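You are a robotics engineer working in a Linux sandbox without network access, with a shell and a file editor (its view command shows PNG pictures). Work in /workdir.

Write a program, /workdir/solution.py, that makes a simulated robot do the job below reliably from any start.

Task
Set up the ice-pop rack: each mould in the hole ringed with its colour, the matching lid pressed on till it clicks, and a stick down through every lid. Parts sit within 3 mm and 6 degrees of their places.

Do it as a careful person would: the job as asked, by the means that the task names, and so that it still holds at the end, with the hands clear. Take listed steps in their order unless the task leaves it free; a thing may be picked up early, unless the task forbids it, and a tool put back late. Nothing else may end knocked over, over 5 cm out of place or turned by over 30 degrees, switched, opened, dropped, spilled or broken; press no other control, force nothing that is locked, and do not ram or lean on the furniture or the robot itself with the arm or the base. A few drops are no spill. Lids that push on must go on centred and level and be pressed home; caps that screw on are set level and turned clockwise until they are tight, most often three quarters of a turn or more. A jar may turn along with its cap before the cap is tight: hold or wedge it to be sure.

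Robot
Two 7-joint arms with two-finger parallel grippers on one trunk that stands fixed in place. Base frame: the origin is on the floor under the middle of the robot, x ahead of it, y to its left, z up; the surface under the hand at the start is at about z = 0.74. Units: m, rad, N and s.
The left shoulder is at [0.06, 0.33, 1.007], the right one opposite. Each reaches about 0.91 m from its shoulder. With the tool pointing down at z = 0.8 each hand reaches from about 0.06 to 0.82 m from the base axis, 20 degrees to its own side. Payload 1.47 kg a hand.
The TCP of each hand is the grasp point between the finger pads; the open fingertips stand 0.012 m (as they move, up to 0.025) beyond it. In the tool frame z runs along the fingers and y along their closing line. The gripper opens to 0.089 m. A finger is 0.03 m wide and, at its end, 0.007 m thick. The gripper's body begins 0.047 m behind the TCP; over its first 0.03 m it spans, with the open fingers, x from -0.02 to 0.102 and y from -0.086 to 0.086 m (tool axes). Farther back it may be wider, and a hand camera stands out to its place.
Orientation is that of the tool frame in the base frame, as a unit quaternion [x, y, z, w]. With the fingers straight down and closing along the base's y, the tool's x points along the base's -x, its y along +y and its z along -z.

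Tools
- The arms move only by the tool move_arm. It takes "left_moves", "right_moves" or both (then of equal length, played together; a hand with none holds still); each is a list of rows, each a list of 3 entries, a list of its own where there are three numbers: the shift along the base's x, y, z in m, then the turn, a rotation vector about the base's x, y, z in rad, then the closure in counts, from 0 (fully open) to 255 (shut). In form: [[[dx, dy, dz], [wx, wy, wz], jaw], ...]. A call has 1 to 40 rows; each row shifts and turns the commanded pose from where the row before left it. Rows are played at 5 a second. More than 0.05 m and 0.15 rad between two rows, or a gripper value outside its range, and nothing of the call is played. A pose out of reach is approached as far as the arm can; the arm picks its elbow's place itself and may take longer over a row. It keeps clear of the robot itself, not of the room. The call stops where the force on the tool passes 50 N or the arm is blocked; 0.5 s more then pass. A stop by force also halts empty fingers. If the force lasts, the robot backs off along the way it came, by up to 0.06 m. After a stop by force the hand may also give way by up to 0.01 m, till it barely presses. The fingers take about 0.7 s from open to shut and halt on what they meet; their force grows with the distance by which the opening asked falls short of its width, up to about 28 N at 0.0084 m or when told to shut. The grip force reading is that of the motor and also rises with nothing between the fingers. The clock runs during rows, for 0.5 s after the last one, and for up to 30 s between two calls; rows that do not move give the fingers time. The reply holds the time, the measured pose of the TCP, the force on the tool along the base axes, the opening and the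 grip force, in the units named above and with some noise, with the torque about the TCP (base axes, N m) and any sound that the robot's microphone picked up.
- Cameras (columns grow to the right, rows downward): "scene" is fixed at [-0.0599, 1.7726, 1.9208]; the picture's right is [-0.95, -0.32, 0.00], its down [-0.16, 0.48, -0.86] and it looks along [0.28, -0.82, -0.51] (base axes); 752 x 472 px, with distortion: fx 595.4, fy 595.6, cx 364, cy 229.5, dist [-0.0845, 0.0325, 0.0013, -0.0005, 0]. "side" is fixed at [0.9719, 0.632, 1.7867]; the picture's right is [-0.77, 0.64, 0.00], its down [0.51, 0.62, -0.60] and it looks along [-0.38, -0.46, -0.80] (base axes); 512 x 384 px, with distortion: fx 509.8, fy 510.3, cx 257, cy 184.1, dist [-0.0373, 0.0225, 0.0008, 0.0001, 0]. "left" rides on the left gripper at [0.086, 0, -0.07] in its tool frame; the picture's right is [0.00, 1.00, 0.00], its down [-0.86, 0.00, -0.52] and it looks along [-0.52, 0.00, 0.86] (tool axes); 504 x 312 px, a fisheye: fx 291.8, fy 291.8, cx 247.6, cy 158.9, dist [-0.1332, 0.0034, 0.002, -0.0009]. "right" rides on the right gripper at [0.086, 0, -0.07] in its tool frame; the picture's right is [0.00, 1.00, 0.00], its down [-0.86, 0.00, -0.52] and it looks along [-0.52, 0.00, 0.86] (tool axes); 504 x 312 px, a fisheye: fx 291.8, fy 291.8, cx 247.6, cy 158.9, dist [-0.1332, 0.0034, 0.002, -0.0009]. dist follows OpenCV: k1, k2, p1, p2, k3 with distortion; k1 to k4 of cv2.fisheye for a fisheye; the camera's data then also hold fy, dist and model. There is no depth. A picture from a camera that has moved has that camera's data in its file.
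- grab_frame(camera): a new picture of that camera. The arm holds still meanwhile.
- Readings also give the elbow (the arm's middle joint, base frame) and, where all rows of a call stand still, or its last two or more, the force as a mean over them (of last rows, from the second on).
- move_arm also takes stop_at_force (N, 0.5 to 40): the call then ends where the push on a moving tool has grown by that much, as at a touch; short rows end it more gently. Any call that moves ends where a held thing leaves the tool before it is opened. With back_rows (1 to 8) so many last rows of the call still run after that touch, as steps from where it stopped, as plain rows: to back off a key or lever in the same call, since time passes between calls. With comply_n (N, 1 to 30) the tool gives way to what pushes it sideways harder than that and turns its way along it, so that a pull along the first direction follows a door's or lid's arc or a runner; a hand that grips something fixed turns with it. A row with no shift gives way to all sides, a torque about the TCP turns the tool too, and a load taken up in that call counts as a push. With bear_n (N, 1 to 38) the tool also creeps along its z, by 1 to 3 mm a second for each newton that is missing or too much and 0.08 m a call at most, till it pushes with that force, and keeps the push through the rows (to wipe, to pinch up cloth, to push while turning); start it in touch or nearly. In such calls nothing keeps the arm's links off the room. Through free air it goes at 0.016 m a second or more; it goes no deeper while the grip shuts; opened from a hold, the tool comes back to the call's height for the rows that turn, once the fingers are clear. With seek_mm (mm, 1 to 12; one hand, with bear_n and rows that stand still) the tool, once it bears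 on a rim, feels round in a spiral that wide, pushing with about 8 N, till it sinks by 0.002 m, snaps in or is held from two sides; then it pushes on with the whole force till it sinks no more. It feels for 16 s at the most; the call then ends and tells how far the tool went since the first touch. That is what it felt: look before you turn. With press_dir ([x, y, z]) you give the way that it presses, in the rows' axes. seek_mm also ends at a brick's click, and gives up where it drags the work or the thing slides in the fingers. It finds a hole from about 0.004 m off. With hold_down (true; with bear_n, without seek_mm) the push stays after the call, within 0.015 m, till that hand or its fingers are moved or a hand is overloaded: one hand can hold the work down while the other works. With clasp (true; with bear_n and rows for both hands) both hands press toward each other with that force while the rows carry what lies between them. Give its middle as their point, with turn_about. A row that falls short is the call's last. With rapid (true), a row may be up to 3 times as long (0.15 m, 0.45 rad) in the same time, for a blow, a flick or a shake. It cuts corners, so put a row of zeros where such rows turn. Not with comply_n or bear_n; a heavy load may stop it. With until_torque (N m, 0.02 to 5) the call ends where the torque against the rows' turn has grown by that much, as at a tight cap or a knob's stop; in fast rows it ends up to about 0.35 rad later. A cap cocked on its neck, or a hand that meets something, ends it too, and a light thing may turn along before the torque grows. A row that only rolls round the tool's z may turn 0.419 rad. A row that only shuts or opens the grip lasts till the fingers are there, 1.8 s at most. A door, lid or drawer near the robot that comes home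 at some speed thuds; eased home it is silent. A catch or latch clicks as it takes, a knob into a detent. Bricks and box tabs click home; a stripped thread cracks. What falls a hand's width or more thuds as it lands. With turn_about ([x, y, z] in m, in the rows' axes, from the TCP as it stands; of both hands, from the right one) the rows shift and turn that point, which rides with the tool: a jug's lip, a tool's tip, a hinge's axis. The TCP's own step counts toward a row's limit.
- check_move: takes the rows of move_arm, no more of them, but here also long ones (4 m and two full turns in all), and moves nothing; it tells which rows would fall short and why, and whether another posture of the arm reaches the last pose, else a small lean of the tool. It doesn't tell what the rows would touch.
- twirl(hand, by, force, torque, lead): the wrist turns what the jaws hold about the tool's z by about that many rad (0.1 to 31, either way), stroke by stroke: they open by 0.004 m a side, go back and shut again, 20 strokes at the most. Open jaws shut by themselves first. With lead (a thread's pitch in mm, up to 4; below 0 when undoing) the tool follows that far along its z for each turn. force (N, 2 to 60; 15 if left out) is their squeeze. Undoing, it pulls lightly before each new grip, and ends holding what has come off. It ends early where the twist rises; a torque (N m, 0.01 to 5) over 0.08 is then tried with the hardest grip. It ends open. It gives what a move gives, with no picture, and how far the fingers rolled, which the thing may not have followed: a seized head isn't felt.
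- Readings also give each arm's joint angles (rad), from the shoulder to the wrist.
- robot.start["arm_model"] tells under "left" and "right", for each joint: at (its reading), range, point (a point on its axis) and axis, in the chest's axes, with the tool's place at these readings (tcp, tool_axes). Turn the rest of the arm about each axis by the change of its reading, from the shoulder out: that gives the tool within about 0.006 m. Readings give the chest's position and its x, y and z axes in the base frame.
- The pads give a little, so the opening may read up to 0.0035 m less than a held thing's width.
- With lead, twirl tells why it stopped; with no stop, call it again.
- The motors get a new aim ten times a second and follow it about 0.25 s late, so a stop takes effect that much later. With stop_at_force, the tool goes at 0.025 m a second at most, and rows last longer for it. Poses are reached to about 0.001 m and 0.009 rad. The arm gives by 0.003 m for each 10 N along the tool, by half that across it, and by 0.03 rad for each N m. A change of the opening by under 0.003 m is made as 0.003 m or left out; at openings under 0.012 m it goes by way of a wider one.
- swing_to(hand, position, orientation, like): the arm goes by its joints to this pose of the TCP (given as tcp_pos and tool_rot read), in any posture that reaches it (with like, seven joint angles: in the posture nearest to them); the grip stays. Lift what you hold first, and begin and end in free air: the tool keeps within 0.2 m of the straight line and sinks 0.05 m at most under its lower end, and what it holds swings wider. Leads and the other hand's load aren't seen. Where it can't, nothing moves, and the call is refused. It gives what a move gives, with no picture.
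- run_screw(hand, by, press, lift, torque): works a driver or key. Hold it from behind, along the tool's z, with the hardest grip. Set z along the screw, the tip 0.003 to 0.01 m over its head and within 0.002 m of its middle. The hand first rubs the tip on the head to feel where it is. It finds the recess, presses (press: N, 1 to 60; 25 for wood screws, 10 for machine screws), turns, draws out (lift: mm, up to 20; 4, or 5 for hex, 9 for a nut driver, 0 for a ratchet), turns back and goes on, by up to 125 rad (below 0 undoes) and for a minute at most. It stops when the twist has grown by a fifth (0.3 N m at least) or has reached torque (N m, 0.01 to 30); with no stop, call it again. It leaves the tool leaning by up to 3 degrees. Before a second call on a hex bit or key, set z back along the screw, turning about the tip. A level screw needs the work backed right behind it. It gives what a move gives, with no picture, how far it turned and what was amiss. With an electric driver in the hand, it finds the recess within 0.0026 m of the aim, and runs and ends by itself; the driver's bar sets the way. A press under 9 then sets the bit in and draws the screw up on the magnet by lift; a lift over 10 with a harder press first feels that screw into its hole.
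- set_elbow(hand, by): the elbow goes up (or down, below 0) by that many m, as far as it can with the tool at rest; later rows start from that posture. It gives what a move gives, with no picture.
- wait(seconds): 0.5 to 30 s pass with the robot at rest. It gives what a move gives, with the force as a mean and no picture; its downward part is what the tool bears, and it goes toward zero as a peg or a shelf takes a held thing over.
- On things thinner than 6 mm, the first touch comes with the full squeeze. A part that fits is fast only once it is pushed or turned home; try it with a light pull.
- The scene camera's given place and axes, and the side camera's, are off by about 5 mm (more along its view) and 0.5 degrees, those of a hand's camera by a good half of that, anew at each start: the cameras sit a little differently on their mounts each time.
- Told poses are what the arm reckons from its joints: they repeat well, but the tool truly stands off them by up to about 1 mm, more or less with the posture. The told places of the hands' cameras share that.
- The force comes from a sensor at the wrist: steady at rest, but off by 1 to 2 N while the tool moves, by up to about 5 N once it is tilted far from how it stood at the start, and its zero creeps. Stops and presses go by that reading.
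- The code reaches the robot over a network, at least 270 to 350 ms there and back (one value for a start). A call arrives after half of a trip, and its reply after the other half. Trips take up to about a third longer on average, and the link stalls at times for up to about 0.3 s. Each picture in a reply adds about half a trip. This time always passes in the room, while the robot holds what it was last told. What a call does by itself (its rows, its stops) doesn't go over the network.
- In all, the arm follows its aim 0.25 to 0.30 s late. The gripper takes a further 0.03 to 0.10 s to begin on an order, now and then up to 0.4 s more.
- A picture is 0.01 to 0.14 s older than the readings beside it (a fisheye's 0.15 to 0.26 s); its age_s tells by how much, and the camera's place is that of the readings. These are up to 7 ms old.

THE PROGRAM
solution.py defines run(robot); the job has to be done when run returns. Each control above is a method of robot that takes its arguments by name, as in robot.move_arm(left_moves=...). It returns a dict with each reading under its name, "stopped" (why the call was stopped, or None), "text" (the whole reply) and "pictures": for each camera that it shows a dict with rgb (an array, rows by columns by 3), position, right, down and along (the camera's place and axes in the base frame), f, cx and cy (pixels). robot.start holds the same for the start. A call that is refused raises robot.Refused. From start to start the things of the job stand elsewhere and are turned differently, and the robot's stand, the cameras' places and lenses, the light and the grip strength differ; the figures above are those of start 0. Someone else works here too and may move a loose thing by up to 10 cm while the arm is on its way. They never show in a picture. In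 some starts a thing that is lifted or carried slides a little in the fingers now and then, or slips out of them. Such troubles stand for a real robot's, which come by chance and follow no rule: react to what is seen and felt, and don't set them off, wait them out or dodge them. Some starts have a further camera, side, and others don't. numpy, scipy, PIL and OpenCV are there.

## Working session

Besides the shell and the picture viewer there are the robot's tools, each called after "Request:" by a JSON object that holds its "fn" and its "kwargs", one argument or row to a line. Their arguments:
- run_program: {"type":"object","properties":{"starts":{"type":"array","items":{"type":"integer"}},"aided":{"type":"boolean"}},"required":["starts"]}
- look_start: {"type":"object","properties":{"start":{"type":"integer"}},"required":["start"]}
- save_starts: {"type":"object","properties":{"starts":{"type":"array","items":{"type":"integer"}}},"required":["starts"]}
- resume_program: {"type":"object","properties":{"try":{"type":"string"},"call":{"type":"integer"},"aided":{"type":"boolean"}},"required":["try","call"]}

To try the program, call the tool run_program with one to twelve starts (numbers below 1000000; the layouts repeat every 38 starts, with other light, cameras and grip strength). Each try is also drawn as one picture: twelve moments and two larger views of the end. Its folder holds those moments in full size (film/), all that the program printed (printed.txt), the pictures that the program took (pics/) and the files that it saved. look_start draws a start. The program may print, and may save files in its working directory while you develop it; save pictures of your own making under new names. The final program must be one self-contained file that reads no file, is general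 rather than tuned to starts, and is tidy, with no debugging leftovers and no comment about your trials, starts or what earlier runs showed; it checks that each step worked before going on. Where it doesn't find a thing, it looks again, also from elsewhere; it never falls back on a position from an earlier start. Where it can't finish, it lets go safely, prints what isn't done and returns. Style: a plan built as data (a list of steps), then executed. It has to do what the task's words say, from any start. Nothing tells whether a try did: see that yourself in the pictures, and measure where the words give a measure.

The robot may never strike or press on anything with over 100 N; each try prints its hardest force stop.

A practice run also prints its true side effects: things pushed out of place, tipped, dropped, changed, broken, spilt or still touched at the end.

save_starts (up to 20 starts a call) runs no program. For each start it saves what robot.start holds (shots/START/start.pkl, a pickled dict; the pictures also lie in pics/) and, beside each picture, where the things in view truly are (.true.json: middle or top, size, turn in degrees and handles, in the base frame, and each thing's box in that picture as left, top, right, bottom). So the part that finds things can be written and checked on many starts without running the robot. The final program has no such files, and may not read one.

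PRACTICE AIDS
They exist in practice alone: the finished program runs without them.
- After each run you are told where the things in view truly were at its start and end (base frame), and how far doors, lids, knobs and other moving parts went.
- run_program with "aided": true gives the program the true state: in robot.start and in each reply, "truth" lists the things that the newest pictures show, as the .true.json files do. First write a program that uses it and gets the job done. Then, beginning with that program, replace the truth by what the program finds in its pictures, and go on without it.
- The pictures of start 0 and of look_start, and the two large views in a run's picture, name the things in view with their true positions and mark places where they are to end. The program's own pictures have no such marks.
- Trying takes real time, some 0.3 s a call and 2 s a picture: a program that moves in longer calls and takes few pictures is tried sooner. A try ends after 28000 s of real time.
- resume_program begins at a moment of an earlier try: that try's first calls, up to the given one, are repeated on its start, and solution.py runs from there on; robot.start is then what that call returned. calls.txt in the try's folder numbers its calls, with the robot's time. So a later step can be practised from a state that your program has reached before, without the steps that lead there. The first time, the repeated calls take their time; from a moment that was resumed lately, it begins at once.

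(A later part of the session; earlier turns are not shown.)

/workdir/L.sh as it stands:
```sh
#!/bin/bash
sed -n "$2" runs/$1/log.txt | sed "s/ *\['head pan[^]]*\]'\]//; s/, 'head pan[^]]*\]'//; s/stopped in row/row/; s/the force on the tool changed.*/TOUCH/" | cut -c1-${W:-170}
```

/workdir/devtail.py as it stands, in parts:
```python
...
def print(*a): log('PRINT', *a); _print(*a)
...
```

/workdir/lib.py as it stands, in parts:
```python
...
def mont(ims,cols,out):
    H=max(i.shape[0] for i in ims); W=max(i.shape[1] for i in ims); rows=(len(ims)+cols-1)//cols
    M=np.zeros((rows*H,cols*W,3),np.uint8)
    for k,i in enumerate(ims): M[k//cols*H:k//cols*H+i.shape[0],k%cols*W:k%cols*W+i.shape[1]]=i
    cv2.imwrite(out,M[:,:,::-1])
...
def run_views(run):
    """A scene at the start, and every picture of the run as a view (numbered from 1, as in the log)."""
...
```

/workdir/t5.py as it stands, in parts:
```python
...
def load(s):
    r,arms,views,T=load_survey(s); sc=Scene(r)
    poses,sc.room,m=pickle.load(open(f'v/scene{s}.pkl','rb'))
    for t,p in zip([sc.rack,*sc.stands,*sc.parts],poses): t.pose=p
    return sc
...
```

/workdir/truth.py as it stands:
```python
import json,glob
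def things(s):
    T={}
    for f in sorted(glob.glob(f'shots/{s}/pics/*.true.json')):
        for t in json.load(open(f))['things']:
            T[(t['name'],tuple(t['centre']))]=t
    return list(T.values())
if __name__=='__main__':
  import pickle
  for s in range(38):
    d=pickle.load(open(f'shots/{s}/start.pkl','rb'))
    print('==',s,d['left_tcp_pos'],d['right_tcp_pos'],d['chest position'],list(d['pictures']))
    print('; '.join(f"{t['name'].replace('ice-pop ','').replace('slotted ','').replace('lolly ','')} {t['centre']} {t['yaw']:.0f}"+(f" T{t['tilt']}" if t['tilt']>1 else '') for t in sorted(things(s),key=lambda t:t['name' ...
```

```bash
cd /workdir && cat src/20_models.py src/30_view.py; cat devtail.py; cat lib.py
```

```text
# ----------------------------------------------------------------- the things of the job

TABLE = 0.74
RACK_HEIGHT = 0.06
HOLES = {"green": (0.08, 0.04), "yellow": (0.0, 0.04), "red": (-0.08, 0.04),
         "orange": (0.08, -0.04), "white": (0.0, -0.04), "purple": (-0.08, -0.04)}
SLOTS = (-0.034, 0.0, 0.034)


def rack_shape():
    shape = Shape().block(box((-123, 123), (-92, 80), (52, 60))).block(box((-123, 123), (-60, 55), (0, 56)))
    for x, y in np.array(list(HOLES.values())) * 1000:
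        shape.circle(31, 60, (x, y), 24).circle(22.3, 60, (x, y), 16)
        shape.rectangle((x - 22.1, x + 22.1), (y - 46.2, y - 33.6), 60, (3, 1))
    return shape


def mould_shape():
    shape = Shape().lathe([(0, 0), (16.8, 0), (22.1, 50), (26, 50), (26, 53), (23.3, 53), (23.3, 74),
                           (21.7, 74), (21.7, 53), (15.8, 3), (0, 3)])
    for r, z in (16.8, 0), (26, 50), (26, 53), (23.3, 74), (21.7, 74), (15.8, 3):
        shape.circle(r, z, count=36)
    return shape


def lid_shape():
    shape = Shape().lathe([(24, 0), (26.5, 0), (26.5, 11), (26, 12), (17.7, 12), (17.7, 10), (24, 10), (24, 0)])
    shape.block(np.vstack([box((-19, 19), (-5.6, 5.6), (10, 12)), box((-9.6, 9.6), (-5.6, 5.6), (19,))]))
    shape.circle(26.5, 0).circle(26, 12).circle(17.7, 12, count=36)
    shape.rectangle((-9.6, 9.6), (-5.6, 5.6), 19, (5, 2)).rectangle((-7.6, 7.6), (-3.6, 3.6), 19, (3, 1))
    for y in -5.6, 5.6:
        shape.line((-17, y, 10), (17, y, 10), 8)
        for sign in -1, 1:
            shape.line((sign * 19, y, 12), (sign * 9.6, y, 19), 2)
    return shape


def stick_shape():
    arc = [(5 * np.cos(angle), 5 * np.sin(angle)) for angle in np.linspace(0, np.pi, 7)]
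    rim = [(x, 109 + z) for x, z in arc] + [(-x, 5 - z) for x, z in arc]
    shape = Shape(contour_only=True).block([(x, y, z) for x, z in rim for y in (-1, 1)])
    for (x0, z0), (x1, z1) in zip(rim, rim[1:] + rim[:1]):
        count = 1 if abs(z1 - z0) < 10 else 16
        for y in -1, 1:
            shape.line((x0, y, z0), (x1, y, z1), count)
        shape.line((x0, -1, z0), (x0, 1, z0), 1)
    return shape


def stand_shape():
    shape = Shape().block(box((-68.7, 68.7), (-20.1, 20.1), (0, 9.3))).block(box((-51, 51), (-11, 11), (9.3, 44.4)))
    shape.rectangle((-68.7, 68.7), (-20.1, 20.1), 0, (12, 5)).rectangle((-68.7, 68.7), (-20.1, 20.1), 9.3, (12, 5))
    shape.rectangle((-51, 51), (-11, 11), 44.4, (10, 4))
    for x, y in itertools.product((-51, 51), (-11, 11)):
        shape.line((x, y, 9.3), (x, y, 44.4), 4)
    return shape


@functools.cache
def finger_shape(opening_mm):
    """Both fingers with their links, a little larger than they are."""
    shape, half, tip = Shape(), opening_mm / 2, tip_length(opening_mm / 1000) * 1000
    for sign in -1, 1:
        for width, thickness, front, back in (16, 8.5, 1, -45), (16, 15, -7, -45), (20, 45, -36, -80):
            shape.block(box((-width, width), (sign * (half - 0.5), sign * (half + thickness)), (tip + front, tip + back)))
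    return shape


SHAPES = {"rack": rack_shape(), "mould": mould_shape(), "lid": lid_shape(), "stick": stick_shape(),
          "stand": stand_shape(), "crate": Shape().block(box((-125, 125), (-94, 82), (0, 60)))}

# How a part can lie on the table: the lean of its axis and its spin about that axis, in degrees.
RESTS = {"mould": [(0, 0), (79.6, 0), (180, 0)], "lid": [(0, 0), (90, 0), (180, 0)], "stick": [(90, 90), (90, 0)]}


def rest_pose(kind, lean, spin):
    """The part with its lowest point on the table and its middle over the origin, leaning about y."""
    shape = SHAPES[kind]
    pose = rigid((0, np.radians(lean), 0)) @ level(*-shape.middle, np.radians(spin))
    return shifted(pose, UP * (TABLE - carry(pose, shape.corners)[:, 2].min()))


def upended(shape, pose):
    return pose @ rigid((0, np.pi, 0), 2 * shape.middle * UP)


class Thing:
    def __init__(self, kind, colour, pose=None):
        self.kind, self.colour, self.pose = kind, colour, pose
        self.shape, self.tries, self.lost_at = SHAPES[kind], 0, None

    def __str__(self):
        return f"{self.colour} {self.kind}"

    def lose(self):
        """Forgets the pose, but not whereabouts to look first."""
        if self.pose is not None:
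            self.lost_at, self.pose = self.middle, None

    @property
    def middle(self):
        return carry(self.pose, self.shape.middle)

    @property
    def heights(self):
        """Its lowest and its highest point."""
        heights = carry(self.pose, self.shape.corners)[:, 2]
        return heights.min(), heights.max()

    def apart(self, pose):
        """How far its corners are at most from where they would be at the pose."""
        return norm(carry(self.pose, self.shape.corners) - carry(pose, self.shape.corners)).max()

    def pierces(self, holder):
        """Whether the thing would lie partly inside the wood of a stand or the body of the rack."""
        points = carry(inverse(holder.pose) @ self.pose, self.shape.points)
        inside = np.any([(points @ planes[:, :3].T + planes[:, 3] < -0.002).all(1) for planes in holder.shape.blocks], 0)
        for hole in HOLES.values() if holder.kind == "rack" else ():
            inside &= norm(points[:, :2] - hole) > 0.028
        return inside.mean() > 0.1

    def distance(self, points):
        """From the points to an upright cylinder or box that holds the thing and all that is under it."""
        corners = carry(self.pose, self.shape.corners)
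        if self.kind in ("mould", "lid") and abs(self.pose[2, 2]) > 0.95:
            radius = norm(corners[:, :2] - self.middle[:2]).max()
            sideways = norm(points[..., :2] - self.middle[:2]) - radius
        else:
            heading = self.pose[:2, 0] if abs(self.pose[2, 2]) > 0.95 else self.pose[:2, 2]
            axes = level(0, 0, 0, np.arctan2(heading[1], heading[0]))[:2, :2]
            flat, span = points[..., :2] @ axes, corners[:, :2] @ axes
            beyond = np.maximum(span.min(0) - flat, flat - span.max(0))
            sideways = norm(np.maximum(beyond, 0)) + np.minimum(beyond.max(-1), 0)
        above = points[..., 2] - corners[:, 2].max()
        return np.hypot(np.maximum(sideways, 0), np.maximum(above, 0)) + np.minimum(np.maximum(sideways, above), 0)


# ----------------------------------------------------------------- pictures

# Hue from and to (degrees), least and greatest saturation, least brightness.
COLOURS = {"red": (-25, 8, 0.22, 1, 0.04), "orange": (8, 27, 0.35, 1, 0.06), "yellow": (37, 66, 0.42, 1, 0.06),
           "green": (90, 165, 0.22, 1, 0.03), "purple": (258, 325, 0.2, 1, 0.03), "white": (0, 360, 0, 0.17, 0.18),
           "wood": (27, 46, 0.17, 0.66, 0.15), "table": (200, 230, 0.2, 1, 0.08)}
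TABLE_TINT = np.array([0.76, 1.0, 1.33])
FIELD_OF_VIEW = 1.03


def camera_pose(picture):
    axes = np.array([picture["right"], picture["down"], picture["along"]]).T
    return rigid(Rotation.from_matrix(axes).as_rotvec(), picture["position"])


def colour_gains(picture):
    """The gains that take a camera's colour cast out, judged by the blue of the table."""
    rgb = cv2.GaussianBlur(picture["rgb"].astype(np.float32), (0, 0), 1.0)
    hue, saturation, value = cv2.cvtColor(rgb / 255, cv2.COLOR_RGB2HSV).transpose(2, 0, 1)
    blue = rgb[(hue > 190) & (hue < 240) & (saturation > 0.12) & (value > 0.2)]
    if len(blue) < 3000:
        return np.ones(3, np.float32)
    return np.clip(TABLE_TINT / np.median(blue / blue[:, 1:2], axis=0), 0.8, 1.25).astype(np.float32)


class View:
    """One picture of a hand's fisheye camera, with the poses of both hands."""

    def __init__(self, picture, arm):
        self.arm, self.tool = arm, arm.pose
        self.fingers, self.other_hand = arm.fingers, (arm.other.fingers, arm.other.pose)
        self.focal = np.array([picture["f"], picture["fy"]])
        self.centre = np.array([picture["cx"], picture["cy"]])
        self.angles = np.linspace(0, np.pi / 2, 600)
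        self.radii = self.angles * np.polyval(np.r_[picture["dist"][::-1], 1], self.angles ** 2)
        self.radii = np.maximum.accumulate(self.radii)
        self.image = cv2.GaussianBlur(picture["rgb"].astype(np.float32), (0, 0), 0.6)
        self.size = np.array(self.image.shape[1::-1])
        self.hsv = cv2.cvtColor(cv2.GaussianBlur(self.image, (0, 0), 0.7) * arm.gains / 255, cv2.COLOR_RGB2HSV)
        self.masks = {}

    @property
    def camera(self):
        return self.tool @ self.arm.mount

    @property
    def eye(self):
        return self.camera[:3, 3]

    def project(self, points):
        local = carry(inverse(self.camera), points)
        radius = np.interp(np.arctan2(norm(local[..., :2]), local[..., 2]), self.angles, self.radii)
        return self.centre + self.focal * unit(local[..., :2]) * radius[..., None]

    def rays(self, pixels):
        flat = (pixels - self.centre) / self.focal
        angle = np.interp(norm(flat), self.radii, self.angles)[..., None]
        return np.concatenate([unit(flat) * np.sin(angle), np.cos(angle)], -1) @ self.camera[:3, :3].T

    def on_plane(self, pixels, height):
        rays = self.rays(pixels)
        return self.eye + rays * (height - self.eye[2]) / np.minimum(rays[..., 2:], -1e-3)

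    def inside(self, pixels, border=0):
        rim = np.interp(FIELD_OF_VIEW, self.angles, self.radii) - border / self.focal[0]
        return (((pixels >= border) & (pixels <= self.size - 1 - border)).all(-1)
                & (norm((pixels - self.centre) / self.focal) < rim))

    def depth(self, things, rays):
        """How far along each ray the first of the things, or a finger, is met."""
        solids = [(thing.shape, thing.pose) for thing in things] + [(self.fingers, self.tool), self.other_hand]
        return first_hit(solids, self.eye, rays)

    def sees(self, points, things):
        """Which of the points lie in the picture with nothing in front of them."""
        rays = points - self.eye
        return self.inside(self.project(points), 3) & (self.depth(things, rays) > 1 - 0.0015 / norm(rays))

    def silhouette(self, shape, pose):
        return cv2.convexHull(self.project(carry(pose, shape.corners)).astype(np.float32))[:, 0]

    def depth_map(self, things):
        """For each pixel, how far away the things or the fingers are; zero beyond the lens's rim."""
        pixels = np.dstack(np.meshgrid(np.arange(1, self.size[0], 3), np.arange(1, self.size[1], 3))).astype(float)
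        depth = self.depth(things, self.rays(pixels.reshape(-1, 2))).reshape(pixels.shape[:2])
        return cv2.resize(np.where(self.inside(pixels), depth, 0), tuple(self.size), interpolation=cv2.INTER_NEAREST)

    def usable(self):
        """The pixels that show the room."""
        return np.isinf(self.depth_map([]))

    @property
    def pixels(self):
        return np.dstack(np.meshgrid(*map(np.arange, self.size))).astype(float)

    def streaks(self):
        """Thin lines that are lighter and warmer than their surroundings, as a stick is even where blur hides its hue."""
        red, blue = self.image[..., 0], self.image[..., 2]
        disc = cv2.getStructuringElement(cv2.MORPH_ELLIPSE, (7, 7))
        lighter, warmer = (cv2.morphologyEx(channel, cv2.MORPH_TOPHAT, disc) for channel in (red, red - blue))
        return (lighter > 0.25 * red) & (warmer > 0.15 * red) & (self.hsv[..., 1] < 0.35) & (self.hsv[..., 2] > 0.15)

    def mask(self, colour):
        if colour not in self.masks:
            low, high, pale, deep, dark = COLOURS[colour]
            hue, saturation, value = self.hsv.transpose(2, 0, 1)
            mask = ((hue - low) % 360 <= high - low) & (saturation >= pale) & (saturation <= deep) & (value > dark)
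            self.masks[colour] = (mask | self.streaks() if colour == "wood" else mask) & self.usable
        return self.masks[colour]

    def sample(self, lines):
        """The colours along lines of pixels."""
        return cv2.remap(self.image, lines.astype(np.float32), None, cv2.INTER_CUBIC, borderMode=cv2.BORDER_REPLICATE)

    def lookup(self, picture, pixels):
        """The picture's values at the pixels, and zero outside it."""
        column, row = np.moveaxis(np.clip(np.round(pixels), 0, self.size - 1).astype(int), -1, 0)
        return picture[row, column] * self.inside(pixels)




# ================================================================= development only
import pickle, time, traceback, sys
np.set_printoptions(suppress=True, linewidth=200, precision=1)
LOG = []
def log(*a): LOG.append(' '.join(str(x) for x in a))
class Proxy:
    def __init__(s, robot):
        s.r, s.start, s.Refused, s.rec, s.n, s.truth, s.t = robot, robot.start, robot.Refused, [], 0, robot.start.get('truth'), 0
    def __getattr__(s, name):
        def call(**kw):
            s.n += 1
            try: r = getattr(s.r, name)(**kw)
            except s.Refused as e:
                log(f'  #{s.n} {name} REFUSED {e}'); s.rec.append((name, kw, str(e))); raise
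            c = dict(r)
            if c.get('pictures'): c['pictures'] = {k: {a: b for a, b in v.items() if a != 'rgb'} for k, v in c['pictures'].items()}
            s.rec.append((name, kw, c))
            if name == 'grab_frame': s.truth = r.get('truth') or s.truth; log(f'  #{s.n} look {kw["camera"]} pic{sum(x[0]=="grab_frame" for x in s.rec)}')
            elif name == 'check_move': log(f'  #{s.n} check', r['text'][:200])
            else:
                h = kw.get('hand') or ('left' if 'left_moves' in kw else 'right'); s.t = r['t']
                o = {k: v for k, v in kw.items() if not k.endswith('moves') and k not in ('hand', 'press_dir')}
                log(f"  #{s.n} t{r['t']} {name[:4]} {h[0]} n{len(kw.get(h+'_moves', []))} {o or ''} p{np.array(r[h+'_tcp_pos'])*1000} F{r[h+'_force']} w{r[h+'_gripper_width']*1000:.1f} q7 {np.degrees(r[h+'_joint angles'][6]):.0f} el{r[h+'_elbow'][2]:.2f}",
                    'STOP ' + r['stopped'] if r['stopped'] else '', 'HEARD ' + str(r['heard']) if 'heard' in r else '',
                    [l[:160] for l in r['text'].split('\n') if not l.startswith(('left', 'right', 'chest', 't:', 'truth', 'stopped', 'heard'))] or '')
            return r
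        return call
def versus(thing):
    T = [t for t in (PROXY.truth or []) if t['name'].endswith(thing.kind) and (thing.kind in ('stick', 'rack') or t['name'].startswith(thing.colour))]
    if not T or thing.pose is None: return ''
    t = min(T, key=lambda t: norm(thing.middle - t['centre']))
    return f"| err {(thing.middle - t['centre'])*1000} yaw {np.degrees(wrap(yaw_of(thing.pose) - np.radians(t['yaw']), np.pi)):.1f} truetilt {t['tilt']}"
def where(thing):
    return 'nowhere' if thing.pose is None else f"{thing.middle*1000} yaw {np.degrees(yaw_of(thing.pose)):.1f} lean {np.degrees(lean_of(thing.pose)):.1f}"
DEPTH = [0]
def hook(owner, name, before=None, after=None, quiet=False):
    inner = owner[name] if isinstance(owner, dict) else getattr(owner, name, None)
    if inner is None: return
    def outer(*a, **k):
        memo = before(*a, **k) if before and not DEPTH[0] else None
        DEPTH[0] += quiet
        try: r = inner(*a, **k)
        finally: DEPTH[0] -= quiet
        if after and not DEPTH[0]: after(r, memo, *a, **k)
        return r
    owner.__setitem__(name, outer) if isinstance(owner, dict) else setattr(owner, name, outer)
def _refined(r, memo, views, thing, others, *a, **k):
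    log(f'    refine {thing} {r:.2f} (e {edge_support(views, thing, others):.2f}) {where(thing)} moved {(thing.middle-memo)*1000}', versus(thing))
    if 'SHOW' in globals(): SHOW(views, thing, others)
hook(globals(), 'refine', lambda views, thing, *a, **k: thing.middle, _refined)
def _searched(r, memo, views, thing, *a, **k):
    keep, thing.pose = thing.pose, r[1]; log(f'    search {thing} {r[0]:.2f} {where(thing)}', versus(thing)); thing.pose = keep
hook(globals(), 'search', None, _searched, True)
def _polished(r, memo, views, thing, *a, **k):
    keep, thing.pose = thing.pose, r[1]; log(f'    polish {thing} {r[0]:.2f} {where(thing)}', versus(thing)); thing.pose = keep
hook(globals(), 'polish', None, _polished, True)
hook(Scene, 'track', lambda s, holder, views: holder.middle, lambda r, m, s, holder, views: log(f'    track {holder} {r} e {edge_support(views, holder, s.things()):.2f} moved {(holder.middle-m)*1000}', versus(holder)))
def _route(route):
    a, b = route.start @ inverse(route.hold), route.goal @ inverse(route.hold)
    L = lambda t: '%+.0f' % (np.degrees(np.arccos(-t[2, 2].clip(-1, 1))) * (1 if t[2, 0] < 0 else -1))
    return f"by {route.arm.side} lean {L(a)}>{L(b)} w {route.grip.width}{' skim' if route.grip.skims else ''} cost {route.cost:.1f} to {route.colour or 'table @%.0f' % np.degrees(lean_of(route.goal))}"
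hook(Job, 'pick', lambda s, route: log(f'PICK {route.part} {where(route.part)} {_route(route)}'))
hook(Job, 'drag', lambda s, d: log(f'DRAG {d.part} {where(d.part)} by {d.arm.side} shift {d.shift*1000} cost {d.cost:.1f} lean {np.degrees(np.arccos(-d.tool[2,2].clip(-1,1))):.0f}'))
hook(Job, 'put', lambda s, route: log(f'PUT {route.part}'))
hook(Job, 'set_down', lambda s, route, pose: log(f'SETDOWN {route.part}'))
hook(Job, 'check_load', lambda s, arm, views: arm.load.pose, lambda r, m, s, arm, views: log(f'    load {arm.load} slid {norm(carry(arm.load.pose, arm.load.shape.corners) - carry(m, arm.load.shape.corners)).max()*1000:.1f} {where(arm.load)}', versus(arm.load)))
hook(Crew, 'survey', lambda s: log('SURVEY'), lambda r, m, s: log('SURVEYED missing', [str(p) for p in s.scene.parts if p.pose is None], 'seated', len(s.scene.seated), 'cpu %.0f' % time.process_time()))
hook(Crew, 'post_watch', lambda s, arm: log('WATCH'))
hook(Crew, 'hunt', lambda s, part, views: log(f'HUNT {part}'))
SETBACKS, MAX_SETBACKS = [0], 9
def _setback(s, *a):
    log('!! SETBACK', *a); SETBACKS[0] += 1
    if SETBACKS[0] > MAX_SETBACKS: raise RuntimeError('dev: too many setbacks')
Setback.__init__ = _setback
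_run, _print = run, print
def print(*a): log('PRINT', *a); _print(*a)
def run(robot):
    global PROXY
    PROXY = Proxy(robot); t0 = time.process_time()
    try: _run(PROXY)
    except Exception: log(traceback.format_exc()); _print(traceback.format_exc()[-400:])
    finally:
        log('cpu', time.process_time() - t0)
        if 'REPLAY' not in globals():
            open('log.txt', 'w').write('\n'.join(LOG) + '\n')
            pickle.dump((robot.start, PROXY.rec), open('rec.pkl', 'wb'))
STATES = {}
def _state(s, kind, colour):
    sc = s.scene; things = [sc.rack, *sc.stands, *sc.parts]
    STATES[(kind, colour) if (kind, colour) not in STATES else (kind, colour, PROXY.n)] = dict(n=PROXY.n, poses=[None if t.pose is None else t.pose.copy() for t in things], room=sc.room.astype(np.float32),
        seated=[(things.index(p), c) for p, c in sc.seated.items()], arms=[(a.mount, a.gains, a.parked, a.jaw) for a in sc.arms], model=PROXY.start['arm_model'])
    if 'REPLAY' not in globals(): pickle.dump(STATES, open('states.pkl', 'wb'))
hook(Job, 'fit', _state)
hook(globals(), 'shows_stick', None, lambda r, m, view, place: log('    shows_stick', r))
hook(Crew, 'look_into', lambda s, place: log('LOOKINTO'))
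# ---- forced drops and resuming
DROP = [None]
_getattr = Proxy.__getattr__
def _dropping(s, name):
    call = _getattr(s, name)
    if name != 'move_arm': return call
    def move(**kw):
        key = 'left_moves' if 'left_moves' in kw else 'right_moves'
        rows = kw[key]
        if DROP[0] is None or len(rows) < 8 or rows[0][2] < 250: return call(**kw)
        k, DROP[0] = max(2, int(DROP[0] * (len(rows) - 2))), None
        counts = int(np.interp(s.rec[-1][2].get(key[:-5] + 'gripper_width', 0.05) + 0.02, OPENINGS, JAW_COUNTS))
        log('FORCED DROP at row', k, 'of', len(rows))
        call(**{key: rows[:k - 1] + [[a, b, counts] for a, b, _ in rows[k - 1:k + 2]]})
        r = dict(call(**{key: [[[0, 0, 0], [0, 0, 0], 255]] * 5})); r['stopped'] = 'the held thing left the tool'
        return r
    return move
Proxy.__getattr__ = _dropping
def resumed(robot, name, key):
    import glob
    for f in sorted(glob.glob(f"/workdir/runs/*_{name.split('_')[1]}/rec.pkl")):
        st = pickle.load(open(f, 'rb'))[0]
        if 'arm_model' in st and 'left' in st['pictures'] and 'right' in st['pictures']: break
    S = pickle.load(open(f'/workdir/runs/{name}/states.pkl', 'rb'))[key]
    robot.start = st; job = Job(robot); sc = job.scene; job.first_views = []
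    things = [sc.rack, *sc.stands, *sc.parts]
    for t, p in zip(things, S['poses']): t.pose = p
    sc.seated = {things[i]: c for i, c in S['seated']}; sc.room = S['room']
    last = robot.wait(seconds=0.5)
    for a, (m, g, p, j) in zip(sc.arms, S['arms']): a.mount, a.gains, a.parked, a.jaw = m, g, p, j; a.read(last); a.heard = ''
    _state(job, 'start', 'start')
    return job
import os; os.environ['OMP_NUM_THREADS']='1'; os.environ['OPENBLAS_NUM_THREADS']='1'
import glob,pickle,time,sys
for _f in sorted(glob.glob('/workdir/src/[0-8]*.py')): exec(compile(open(_f).read(),_f,'exec'))
np.set_printoptions(suppress=True,linewidth=200,precision=2)
from truth import things as true_things
class FakeRobot: pass
def load_survey(s,run='007'):
    d=pickle.load(open(f'/workdir/runs/{run}_start{s}/survey.pkl','rb'))
    r=FakeRobot(); r.start=dict(d['start']); r.start['pictures']={v['side']:v['pic'] for v in d['views'][:2]}
    arms={h:Arm(r,h) for h in('left','right')}; arms['left'].other=arms['right']; arms['right'].other=arms['left']; views=[]; T={}
    for v in d['views']:
        a=arms[v['side']]; a.pose=v['pose']; a.opening=v['opening']; a.fingers=finger_shape(round(a.opening*1000)); a.other.pose=level(0,0,5); views.append(View(v['pic'],a)); views[-1].rgb=v['pic']['rgb']
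        for t in v['truth'] or []: T[(t['name'],tuple(t['centre']))]=t
    return r,arms,views,list(T.values())
def mont(ims,cols,out):
    H=max(i.shape[0] for i in ims); W=max(i.shape[1] for i in ims); rows=(len(ims)+cols-1)//cols
    M=np.zeros((rows*H,cols*W,3),np.uint8)
    for k,i in enumerate(ims): M[k//cols*H:k//cols*H+i.shape[0],k%cols*W:k%cols*W+i.shape[1]]=i
    cv2.imwrite(out,M[:,:,::-1])
def overlay(v,things,s=1,box=None):
    im=cv2.resize(v.rgb,None,fx=s,fy=s,interpolation=cv2.INTER_CUBIC)
    for t in things:
        e=Edges(v,t,things,2)
        for u in (e.pixels+0.5)*s-0.5: cv2.circle(im,tuple(np.round(u*16).astype(int)),8+4*s,(0,255,255),-1,cv2.LINE_AA,4)
    return im if box is None else im[box[1]*s:box[3]*s,box[0]*s:box[2]*s]
def load_scene(s):
    r,arms,views,T=load_survey(s); sc=Scene(r)
    for v in views: v.arm=sc.arms[v.arm.side=='right']
    return sc,views,T

from PIL import Image
def load_run(run):
    """start, list of calls with pictures put back."""
    st,rec=pickle.load(open(f'/workdir/runs/{run}/rec.pkl','rb'))
    files=[f for f in sorted(glob.glob(f'/workdir/runs/{run}/pics/*.png'),key=lambda f:int(os.path.basename(f).split('_')[0])) if not os.path.basename(f).startswith('000')]
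    byn={}
    for f in files: byn.setdefault(int(os.path.basename(f).split('_')[0]),[]).append(f)
    grabs=[(kw,r) for n,kw,r in rec if n=='grab_frame']
    files=files[len(files)-len(grabs):]
    for f in sorted(glob.glob(f"/workdir/runs/*_{run.split('_')[1]}/rec.pkl")):
        if 'arm_model' in st and 'left' in st['pictures'] and 'right' in st['pictures']: break
        st=pickle.load(open(f,'rb'))[0]
    for (kw,r),f in zip(grabs,files): r['pictures'][kw['camera']]['rgb']=np.array(Image.open(f).convert('RGB')); r['file']=f
    return st,rec
def run_views(run):
    """A scene at the start, and every picture of the run as a view (numbered from 1, as in the log)."""
    st,rec=load_run(run); r=FakeRobot(); r.start=st; sc=Scene(r); arms={a.side:a for a in sc.arms}
    first=[View(st['pictures'][a.side],a) for a in sc.arms]; views=[None]
    for v,a in zip(first,sc.arms): v.rgb=st['pictures'][a.side]['rgb']
    for n,kw,rep in rec:
        if isinstance(rep,str) or n=='check_move': continue
        if n=='grab_frame':
            p=rep['pictures'][kw['camera']]; v=View(p,arms[kw['camera']]); v.rgb=p['rgb']; v.truth=rep.get('truth'); views.append(v)
        else:
            for a in sc.arms: a.read(rep)
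    return sc,first,views
def show(t): return f"{t} {(t.middle*1000).round(1)} lean {np.degrees(lean_of(t.pose)):.1f} axis {t.pose[:3,2]}"
def saved_scene(s):
    r,arms,views,T=load_survey(s); sc=Scene(r)
    poses,sc.room,mounts=pickle.load(open(f'/workdir/v/sceneB{s}.pkl','rb'))
    old=pickle.load(open(f'/workdir/v/scene{s}.pkl','rb'))[0]
    for t,p,o in zip([sc.rack,*sc.stands,*sc.parts],poses.values(),old): t.pose=p if p is not None else o
    return sc
def tell(r):
    a,b=r.start@inverse(r.hold),r.goal@inverse(r.hold)
    L=lambda t:'%+.0f'%(np.degrees(np.arccos(-t[2,2].clip(-1,1)))*(1 if t[2,0]<0 else -1))
    return f"{r.arm.side[0]}{L(a)}>{L(b)}{'s' if r.grip.skims else ''}{'' if r.colour else '@%.0f'%np.degrees(lean_of(r.goal))}:{r.cost:.0f}"
def state(run,key,sc):
    S=pickle.load(open(f'/workdir/runs/{run}/states.pkl','rb'))[key]
    things=[sc.rack,*sc.stands,*sc.parts]
    for t,p in zip(things,S['poses']): t.pose=p
    sc.seated={things[i]:c for i,c in S['seated']}; sc.room=S['room']
    for a,(m,g,p,j) in zip(sc.arms,S['arms']): a.mount=m
```

```bash
cd /workdir && cat > t30.py <<'EOF'
import pickle,sys,numpy as np
np.set_printoptions(suppress=True,linewidth=200,precision=0)
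st,rec=pickle.load(open(f'runs/{sys.argv[1]}/rec.pkl','rb'))
a,b=int(sys.argv[2]),int(sys.argv[3])
for i,(n,kw,r) in enumerate(rec,1):
    if a<=i<=b and n not in('grab_frame','check_move') and not isinstance(r,str):
        h=kw.get('hand') or ('left' if 'left_moves' in kw else 'right')
        rows=kw.get(h+'_moves',[])
        ex=[l for l in r['text'].split('\n') if not l.startswith(('left','right','chest','t:','truth','head'))]
        print(i,n[:4],h[0],len(rows),np.array(r[h+'_tcp_pos'])*1000,'q',np.degrees(r[h+'_joint angles']),'el',np.array(r[h+'_elbow'])*1000,[e[:100] for e in ex])
EOF
grep -n "SETBACK" runs/030_start112/log.txt | head -20; grep -n "SETBACK" runs/030_start104/log.txt
```

```text
100:!! SETBACK the left arm does not get there
238:!! SETBACK the left arm does not get there
309:!! SETBACK the left arm does not get there
350:!! SETBACK the left arm does not get there
388:!! SETBACK the left arm does not get there
91:!! SETBACK the left arm does not get there
97:!! SETBACK the left arm does not get there
```

```bash
cd /workdir && ./L.sh 030_start104 '76,100p'; python t30.py 030_start104 1 62
```

```text
  #36 t119.3 move r n19  p[ 380.6 -521.  1049.4] F[0.4, 0.1, -0.1] w63.2 q7 -0 el1.29   
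  #37 t124.7 move l n21  p[723.7 548.6 925. ] F[0.9, -0.2, 0.1] w62.9 q7 10 el1.17   
  #38 t126.4 move l n4  p[724.1 548.4 894.8] F[0.9, -0.2, 0.1] w62.9 q7 10 el1.17   
  #39 look left pic13
    refine yellow mould 0.74 (e 0.83) [724.2 544.7 775.4] yaw 89.8 lean 0.3 moved [-3.8 -4.7  0.3] 
  #40 t128.7 move l n4  p[721.4 543.4 849.7] F[0.9, 0.0, 0.2] w62.9 q7 12 el1.16   
  #41 look left pic14
    refine yellow mould 0.73 (e 0.81) [724.3 544.2 775.9] yaw 89.8 lean 0.1 moved [ 0.1 -0.4  0.5] 
  #42 t131.7 move l n6 {'stop_at_force': 4.0} p[720.7 543.5 820.2] F[1.0, 0.0, 0.2] w62.9 q7 13 el1.15   
  #43 t133.8 move l n3  p[720.7 543.4 820.2] F[1.1, -0.1, 0.2] w46.0 q7 13 el1.15   
  #44 t135.6 move l n4  p[720.3 543.  852.1] F[0.9, 0.0, -0.1] w46.0 q7 12 el1.16   
PUT yellow mould
  #45 t140.2 move l n21  p[708.1  66.2 966.1] F[1.1, -0.5, -0.4] w46.0 q7 61 el1.11   
  #46 t141.3 move l n4  p[708.   65.2 966.3] F[1.0, 0.1, -0.2] w46.0 q7 61 el1.11   
  #47 t142.4 move l n4  p[707.3  62.7 966.2] F[1.1, 0.1, -0.2] w46.0 q7 62 el1.11   
!! SETBACK the left arm does not get there
PRINT yellow mould: the left arm does not get there; looking again
SETDOWN yellow mould
  #48 t149.3 move l n17  p[ 361.1 -158.5  966.3] F[0.7, 0.0, -0.1] w46.0 q7 34 el1.20   
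  #49 t151.2 move l n3  p[ 358.4 -160.3  967.4] F[0.6, 0.0, -0.3] w46.0 q7 35 el1.19   
  #50 t152.4 move l n3  p[ 358.5 -160.3  967.5] F[0.8, -0.1, -0.1] w46.0 q7 35 el1.19   
!! SETBACK the left arm does not get there
  #51 t154.1 move l n3  p[ 358.5 -160.3  967.4] F[0.8, -0.2, -0.1] w62.4 q7 35 el1.19  HEARD thud 
SURVEY
  #52 t161.7 move l n31  p[ 540.4  169.9 1050.3] F[0.5, -0.1, 0.4] w88.4 q7 149 el1.28   
1 move r 23 [ 380. -520. 1049.] q [  5. -24. -29. 124. -12.  78. -78.] el [ -16. -362. 1293.] []
2 move l 11 [ 579.  170. 1050.] q [ 144.  -27. -111.   86.  -25.   84. -111.] el [ 208.  377. 1261.] []
4 move l 19 [ 560.  150. 1050.] q [ 152.  -17. -124.   90.  -14.   80.  -26.] el [ 179.  343. 1279.] []
6 move l 19 [ 579.  150. 1050.] q [ 157.  -21. -127.   85.  -17.   82.   65.] el [ 200.  344. 1269.] []
8 move l 17 [ 540.  170. 1050.] q [ 149.   -8. -127.   97.   -7.   78.  139.] el [ 145.  332. 1292.] []
10 move l 15 [ 380.  520. 1050.] q [ 117.   24. -153.  124.   10.   78.   79.] el [  47.  253. 1294.] []
11 move r 18 [ 580. -169. 1050.] q [  29.   14.  -14.   87.    3.   80. -130.] el [ 170. -284. 1280.] []
13 move r 19 [ 559. -150. 1050.] q [ 41.  11. -23.  91.   4.  79. -39.] el [ 152. -278. 1285.] []
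15 move r 19 [ 581. -150. 1050.] q [ 44.  17. -30.  85.   8.  81.  49.] el [ 170. -261. 1275.] []
17 move r 17 [ 539. -170. 1051.] q [ 51.   6. -35.  97.   3.  78. 131.] el [ 130. -291. 1294.] []
19 move r 23 [ 779. -255.  925.] q [ 15.  52. -18.  52.  14.  70.  -1.] el [ 316. -279. 1150.] []
20 move r 3 [ 778. -254.  895.] q [ 15.  51. -17.  56.  15.  65.  -2.] el [ 315. -277. 1150.] []
22 move r 4 [ 778. -253.  851.] q [ 16.  54. -17.  60.  15.  60.  -2.] el [ 320. -274. 1141.] []
24 move r 7 [ 777. -253.  820.] q [ 16.  55. -16.  63.  15.  56.  -3.] el [ 323. -271. 1134.] []
25 move r 3 [ 777. -253.  820.] q [ 16.  55. -16.  63.  15.  56.  -3.] el [ 323. -271. 1134.] []
26 move r 9 [ 778. -253.  957.] q [ 14.  52. -19.  46.  14.  76.  -1.] el [ 317. -282. 1149.] []
27 move r 11 [670. -59. 967.] q [ 31.  34. -11.  74.   8.  65. -12.] el [ 241. -232. 1222.] []
28 move r 5 [670. -59. 895.] q [ 33.  36. -12.  81.  11.  54. -14.] el [ 247. -223. 1213.] []
30 move r 3 [670. -59. 885.] q [ 33.  37. -12.  81.  11.  54. -14.] el [ 250. -222. 1210.] []
31 move r 3 [669. -59. 886.] q [ 33.  37. -13.  81.  10.  55. -13.] el [ 249. -220. 1209.] []
32 move r 12 [669. -59. 831.] q [ 32.  41. -12.  84.  11.  48. -14.] el [ 261. -214. 1193.] []
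33 move r 3 [669. -59. 831.] q [ 32.  41. -12.  84.  11.  48. -14.] el [ 261. -214. 1193.] []
34 move r 5 [669. -59. 906.] q [ 32.  36. -12.  79.   9.  57. -13.] el [ 247. -224. 1213.] []
36 move r 19 [ 381. -521. 1049.] q [  9. -25. -32. 123. -13.  78.  -0.] el [ -19. -370. 1291.] []
37 move l 21 [724. 549. 925.] q [ 140.  -48. -142.   65.  -29.   67.   10.] el [ 268.  463. 1173.] []
38 move l 4 [724. 548. 895.] q [ 141.  -48. -145.   68.  -29.   63.   10.] el [ 271.  464. 1169.] []
40 move l 4 [721. 543. 850.] q [ 140.  -50. -145.   73.  -31.   57.   12.] el [ 272.  471. 1161.] []
42 move l 6 [721. 544. 820.] q [ 140.  -52. -146.   74.  -33.   54.   13.] el [ 276.  476. 1151.] []
43 move l 3 [721. 543. 820.] q [ 140.  -52. -146.   74.  -33.   54.   13.] el [ 276.  476. 1151.] []
44 move l 4 [720. 543. 852.] q [ 140.  -50. -146.   73.  -30.   57.   12.] el [ 271.  469. 1164.] []
45 move l 21 [708.  66. 966.] q [175. -70. -90.  50. -82.  98.  61.] el [ 338.  299. 1108.] []
46 move l 4 [708.  65. 966.] q [176. -70. -91.  49. -82.  98.  61.] el [ 338.  298. 1108.] []
47 move l 4 [707.  63. 966.] q [175. -70. -90.  50. -82.  98.  62.] el [ 338.  300. 1108.] []
48 move l 17 [ 361. -158.  966.] q [175. -49. -93. 100. -54.  74.  34.] el [ 285.  297. 1199.] []
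49 move l 3 [ 358. -160.  967.] q [175. -51. -91.  99. -56.  76.  35.] el [ 291.  296. 1192.] []
50 move l 3 [ 358. -160.  968.] q [175. -51. -91.  99. -56.  76.  35.] el [ 291.  296. 1192.] []
51 move l 3 [ 358. -160.  967.] q [175. -51. -91.  99. -56.  76.  35.] el [ 291.  296. 1192.] ['heard: thud']
52 move l 31 [ 540.  170. 1050.] q [129. -21. -97.  97. -21.  81. 149.] el [ 171.  385. 1278.] []
54 move l 17 [ 580.  150. 1051.] q [143. -40. -96.  83. -40.  92.  79.] el [ 246.  403. 1227.] []
55 set_ l 0 [ 580.  149. 1051.] q [ 162.  -19. -134.   85.  -14.   82.   63.] el [ 197.  334. 1271.] []
57 move l 19 [ 560.  150. 1050.] q [ 142.  -25. -107.   90.  -23.   83.  -19.] el [ 198.  374. 1267.] []
59 move l 19 [ 580.  169. 1050.] q [ 139.  -39.  -95.   85.  -39.   91. -103.] el [ 238.  414. 1230.] []
60 set_ l 0 [ 580.  169. 1050.] q [ 160.  -17. -136.   87.  -12.   81. -120.] el [ 187.  337. 1276.] []
62 move l 18 [ 380.  520. 1050.] q [ 117.   23. -154.  124.   10.   78.  -98.] el [  47.  254. 1294.] []
```

```bash
cd /workdir && cat > t31.py <<'EOF'
import pickle,sys,numpy as np,glob
np.set_printoptions(suppress=True,linewidth=200,precision=0)
for f in sorted(glob.glob('runs/0[1-3]*/rec.pkl')):
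    if not (f.startswith('runs/01') or f.startswith('runs/03')): continue
    try: st,rec=pickle.load(open(f,'rb'))
    except Exception: continue
    if len(rec)<60: continue
    out=[]
    for h in 'left','right':
        Q=np.degrees([r[h+'_joint angles'] for n,kw,r in rec if n not in('grab_frame','check_move') and not isinstance(r,str)])
        out.append(f"{h[0]} s{np.degrees(st[h+'_joint angles'][:3])} q1 {Q[:,0].min():.0f}..{Q[:,0].max():.0f} q3 {Q[:,2].min():.0f}..{Q[:,2].max():.0f} flip {np.mean(abs(Q[:,2])>90):.2f}")
    print(f[5:-8],len(rec),' | '.join(out))
EOF
python t31.py | tail -45; python - <<'EOF'
import pickle
st,rec=pickle.load(open('/workdir/runs/030_start104/rec.pkl','rb'))
for k,v in st['arm_model']['left'].items(): print(k,v)
print(st['arm_model']['right']['axis'])
EOF
```

```text
011_start1 2368 l s[-40. -15.  -2.] q1 -175..167 q3 -163..161 flip 0.09 | r s[ 83. -27. -49.] q1 -48..51 q3 -59..78 flip 0.00
012_start1 1082 l s[-40. -15.  -2.] q1 -175..89 q3 -89..169 flip 0.38 | r s[ 83. -27. -49.] q1 -78..68 q3 -53..85 flip 0.00
013_start1 411 l s[-40. -15.  -2.] q1 -166..42 q3 -36..165 flip 0.63 | r s[ 83. -27. -49.] q1 -6..72 q3 -52..15 flip 0.00
013_start2 578 l s[ 58. -10. -27.] q1 -40..175 q3 -147..49 flip 0.08 | r s[ 81. -30. -47.] q1 -175..47 q3 -48..153 flip 0.67
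014_start3 467 l s[ 49. -10. -20.] q1 -52..72 q3 -58..51 flip 0.00 | r s[-44. -15.  -3.] q1 -74..42 q3 -30..62 flip 0.00
014_start4 493 l s[-27.   7. -15.] q1 -163..51 q3 -15..148 flip 0.10 | r s[ 79. -34. -48.] q1 -113..57 q3 -47..150 flip 0.04
014_start5 492 l s[-36. -15.  -1.] q1 -67..73 q3 -59..60 flip 0.00 | r s[-21. -16. -25.] q1 -61..14 q3 -19..62 flip 0.00
015_start4 617 l s[-27.   7. -15.] q1 -83..49 q3 -25..69 flip 0.00 | r s[ 79. -34. -48.] q1 -166..45 q3 -48..152 flip 0.20
015_start6 880 l s[-27.   9. -16.] q1 -61..58 q3 -47..54 flip 0.00 | r s[ 82. -29. -48.] q1 -72..67 q3 -48..69 flip 0.00
015_start7 439 l s[-36. -15.   4.] q1 -74..83 q3 -50..61 flip 0.00 | r s[-36. -16. -16.] q1 -42..44 q3 -17..45 flip 0.00
016_start7 95 l s[-21. -21.  -9.] q1 -21..63 q3 -43..11 flip 0.00 | r s[ 15. -18.  15.] q1 -42..19 q3 -17..34 flip 0.00
017_start7 93 l s[-21. -21.  -9.] q1 -21..57 q3 -20..12 flip 0.00 | r s[ 15. -18.  15.] q1 -43..23 q3 -17..35 flip 0.00
018_start7 100 l s[-28. -21.  -3.] q1 -50..32 q3 -6..69 flip 0.00 | r s[ 12. -16.  18.] q1 -47..44 q3 -15..40 flip 0.00
019_start7 97 l s[-74. -27.  35.] q1 -74..14 q3 2..50 flip 0.00 | r s[-20.  17.  45.] q1 -53..19 q3 -2..77 flip 0.00
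030_start104 461 l s[ 83. -46. -44.] q1 -29..176 q3 -154..37 flip 0.16 | r s[ 45.  -9. -16.] q1 -24..89 q3 -63..18 flip 0.00
030_start106 418 l s[ 52.  -8. -22.] q1 -2..78 q3 -66..3 flip 0.00 | r s[-65. -41.  44.] q1 -80..17 q3 2..78 flip 0.00
030_start107 443 l s[28.  1.  6.] q1 -45..72 q3 -52..45 flip 0.00 | r s[-56. -31.  42.] q1 -64..21 q3 -1..85 flip 0.00
030_start109 444 l s[ 53.  -9. -23.] q1 -17..80 q3 -69..14 flip 0.00 | r s[ 73. -19. -61.] q1 -13..56 q3 -45..12 flip 0.00
030_start112 238 l s[ 85. -32. -61.] q1 63..176 q3 -170..-61 flip 0.98 | r s[ -8.   8. -30.] q1 -49..30 q3 -37..80 flip 0.00
030_start114 519 l s[ 74. -18. -49.] q1 -29..81 q3 -75..23 flip 0.00 | r s[ 83. -17. -50.] q1 -41..73 q3 -47..28 flip 0.00
at [1.45176, -0.79901, -0.76969, 2.08829, -0.52761, 1.67237, -2.34293]
range [[-3.05433, 3.05433], [-2.02458, 2.05949], [-3.05433, 3.05433], [-0.05236, 3.15905], [-3.05433, 3.05433], [-1.65806, 3.10669], [-3.05433, 3.05433]]
point [[0.06, 0.33, 0.0], [0.06, 0.33, 0.0], [0.035, 0.5385, 0.2043], [0.0744, 0.5167, 0.2314], [0.3353, 0.3048, 0.3331], [0.3353, 0.3048, 0.3331], [0.3886, 0.2505, 0.2362]]
axis [[0.0, 0.0, -1.0], [0.9929, 0.1188, 0.0], [0.0852, -0.7116, -0.6974], [0.6554, 0.5672, -0.4987], [-0.6943, 0.7124, -0.1023], [0.7159, 0.6982, 0.0024], [-0.0023, -0.0011, 1.0]]
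slides [False, False, False, False, False, False, False]
tcp [0.3889, 0.2506, 0.0864]
tool_axes [[-1.0, -0.0007, -0.0023], [-0.0007, 1.0, 0.0011], [0.0023, 0.0011, -1.0]]
[[0.0, 0.0, 1.0], [-0.7076, 0.7067, 0.0], [-0.1086, -0.1087, 0.9881], [-0.4913, 0.87, 0.0417], [0.8473, 0.4885, -0.2083], [-0.4995, 0.8663, -0.0002], [-0.0003, -0.0004, -1.0]]
```

```bash
cd /workdir && grep -n -E "search|polish|HUNT|SURVEY|!!|PICK|PRINT" runs/030_start112/log.txt | cut -c1-150 | head -60; ls runs/030_start112 runs/030_start112/pics | head -30
```

```text
1:SURVEY
20:    search wood stand 0.80 [721.8 338.  761.4] yaw 90.0 lean 0.3 
21:    search wood stand 0.70 [ 722.4 -198.3  761.4] yaw 90.0 lean 0.0 
22:    search green lid 0.85 [747.3  95.6 749.3] yaw 9.7 lean 0.5 
23:    search yellow lid 0.79 [ 619.6 -344.1  748.9] yaw -71.7 lean 0.6 
24:    search red lid 0.74 [915.8 278.5 748.8] yaw 24.0 lean 0.3 
25:    search orange lid 0.82 [ 744.6 -355.3  749.1] yaw -23.9 lean 0.1 
26:    search white lid 0.73 [620.6 433.2 748.7] yaw -86.6 lean 0.1 
27:    search purple lid 0.83 [392.8 368.9 748.9] yaw -29.9 lean 0.1 
28:    search green mould 0.65 [ 395.8 -193.2  777.3] yaw -160.5 lean 0.2 
29:    search yellow mould 0.71 [615.3 280.7 777.4] yaw 117.5 lean 0.1 
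30:    search red mould 0.74 [ 551.4 -203.6  777.6] yaw -88.7 lean 0.0 
31:    search orange mould 0.61 [418.5  92.5 775.6] yaw 152.2 lean 0.2 
32:    search white mould 0.18 [378.7 762.3 774.7] yaw 153.1 lean 0.2 
33:    search purple mould 0.62 [719.8 480.4 774.4] yaw -134.9 lean 0.2 
48:HUNT white mould
49:    search white mould 0.52 [903.  689.7 839.1] yaw -118.7 lean 179.4 
60:    search white mould 0.28 [939.3 609.3 839.2] yaw -46.7 lean 119.8 
61:    polish white mould 0.31 [937.3 613.8 844.4] yaw -73.4 lean 136.4 
62:    search white mould 0.42 [266.3 766.3 763.1] yaw 104.0 lean 79.9 
69:    search white mould 0.12 [179.9 733.7 835. ] yaw 178.1 lean 179.4 
70:    polish white mould 0.15 [154.7 746.5 847.6] yaw -1.8 lean 38.0 
71:    search white mould 0.35 [ 717.8 -778.3  824.8] yaw -157.7 lean 79.9 
79:    search white mould 0.23 [ 840.4 -765.5  762.3] yaw 122.3 lean 80.2 
80:    polish white mould 0.22 [ 834.1 -747.6  762.6] yaw -138.7 lean 89.8 
81:    search white mould 0.28 [884.  564.  904.2] yaw 13.2 lean 141.1 
93:    search white mould 0.19 [966.2 538.2 839.7] yaw -72.6 lean 0.3 
94:    polish white mould 0.27 [956.9 532.3 845. ] yaw 75.6 lean 143.2 
95:SURVEYED missing [] seated 0 cpu 216
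96:PICK green mould [ 395.7 -193.   777.1] yaw -160.4 lean 0.1 by left lean +0>-0 w 0.0466 cost 0.5 to green
100:!! SETBACK the left arm does not get there
101:PRINT green mould: the left arm does not get there; looking again
103:SURVEY
139:HUNT white mould
147:    search white mould 0.21 [891.  662.4 868.3] yaw 30.8 lean 40.6 
148:    polish white mould 0.36 [895.2 709.8 889.1] yaw 156.3 lean 103.8 
149:    search white mould 0.29 [776.1 727.1 882.5] yaw 72.2 lean 123.7 
157:    search white mould 0.24 [823.6 704.6 858.2] yaw -137.0 lean 128.1 
158:    polish white mould 0.25 [815.  694.6 868.8] yaw -139.0 lean 129.4 
159:    search white mould 0.29 [379.3 701.2 825.2] yaw -107.7 lean 79.5 
166:    search white mould 0.16 [240.5 770.4 835.4] yaw -45.8 lean 112.5 
167:    polish white mould 0.21 [245.8 773.6 835.7] yaw -116.4 lean 110.5 
168:    search white mould 0.26 [957.6 567.1 821.2] yaw 93.9 lean 118.1 
176:    search white mould 0.24 [932.7 523.8 849.2] yaw -139.6 lean 118.1 
177:    polish white mould 0.30 [914.9 515.4 873.8] yaw -133.9 lean 145.3 
178:SURVEYED missing [] seated 0 cpu 326
179:PICK green mould [ 395.6 -193.5  777.2] yaw -160.4 lean 0.1 by right lean +0>+0 w 0.0466 cost 0.6 to green
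206:PICK yellow mould [614.9 280.7 776.8] yaw 117.5 lean 0.1 by left lean -0>+0 w 0.0466 cost 0.7 to yellow
233:PICK red mould [ 551.6 -203.9  777.4] yaw -88.7 lean 0.1 by left lean -9>-9 w 0.0466 cost 1.0 to red
238:!! SETBACK the left arm does not get there
239:PRINT red mould: the left arm does not get there; looking again
241:SURVEY
277:HUNT white mould
285:    search white mould 0.25 [899.2 672.8 871.9] yaw 61.6 lean 68.1 
286:    polish white mould 0.34 [862.6 669.2 875.2] yaw 57.7 lean 50.6 
287:    search white mould 0.36 [235.8 760.  837. ] yaw 1.1 lean 0.4 
294:    search white mould 0.12 [162.  695.5 820.9] yaw -178.1 lean 79.6 
295:    polish white mould 0.18 [ 94.9 664.8 806.2] yaw -138.0 lean 75.4 
296:    search white mould 0.21 [539.1 812.1 838.1] yaw -4.0 lean 0.4 
304:    search white mould 0.00 nowhere 
runs/030_start112:
calls.txt
film
film.png
log.txt
pics
printed.txt
rec.pkl
solution.py
states.pkl

runs/030_start112/pics:
000_left.json
000_left.png
000_right.json
000_right.png
000_scene.json
000_scene.png
000_side.json
000_side.png
004_left.json
004_left.png
007_left.json
007_left.png
010_left.json
010_left.png
012_left.json
012_left.png
017_right.json
017_right.png
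```

```bash
cd /workdir && cat > t32.py <<'EOF'
from lib import *
sc,first,views=run_views('030_start112')
mont([v.rgb for v in first+views[1:9]][:10],3,'v/a.png')
EOF
python t32.py
```

```text
(no output)
```

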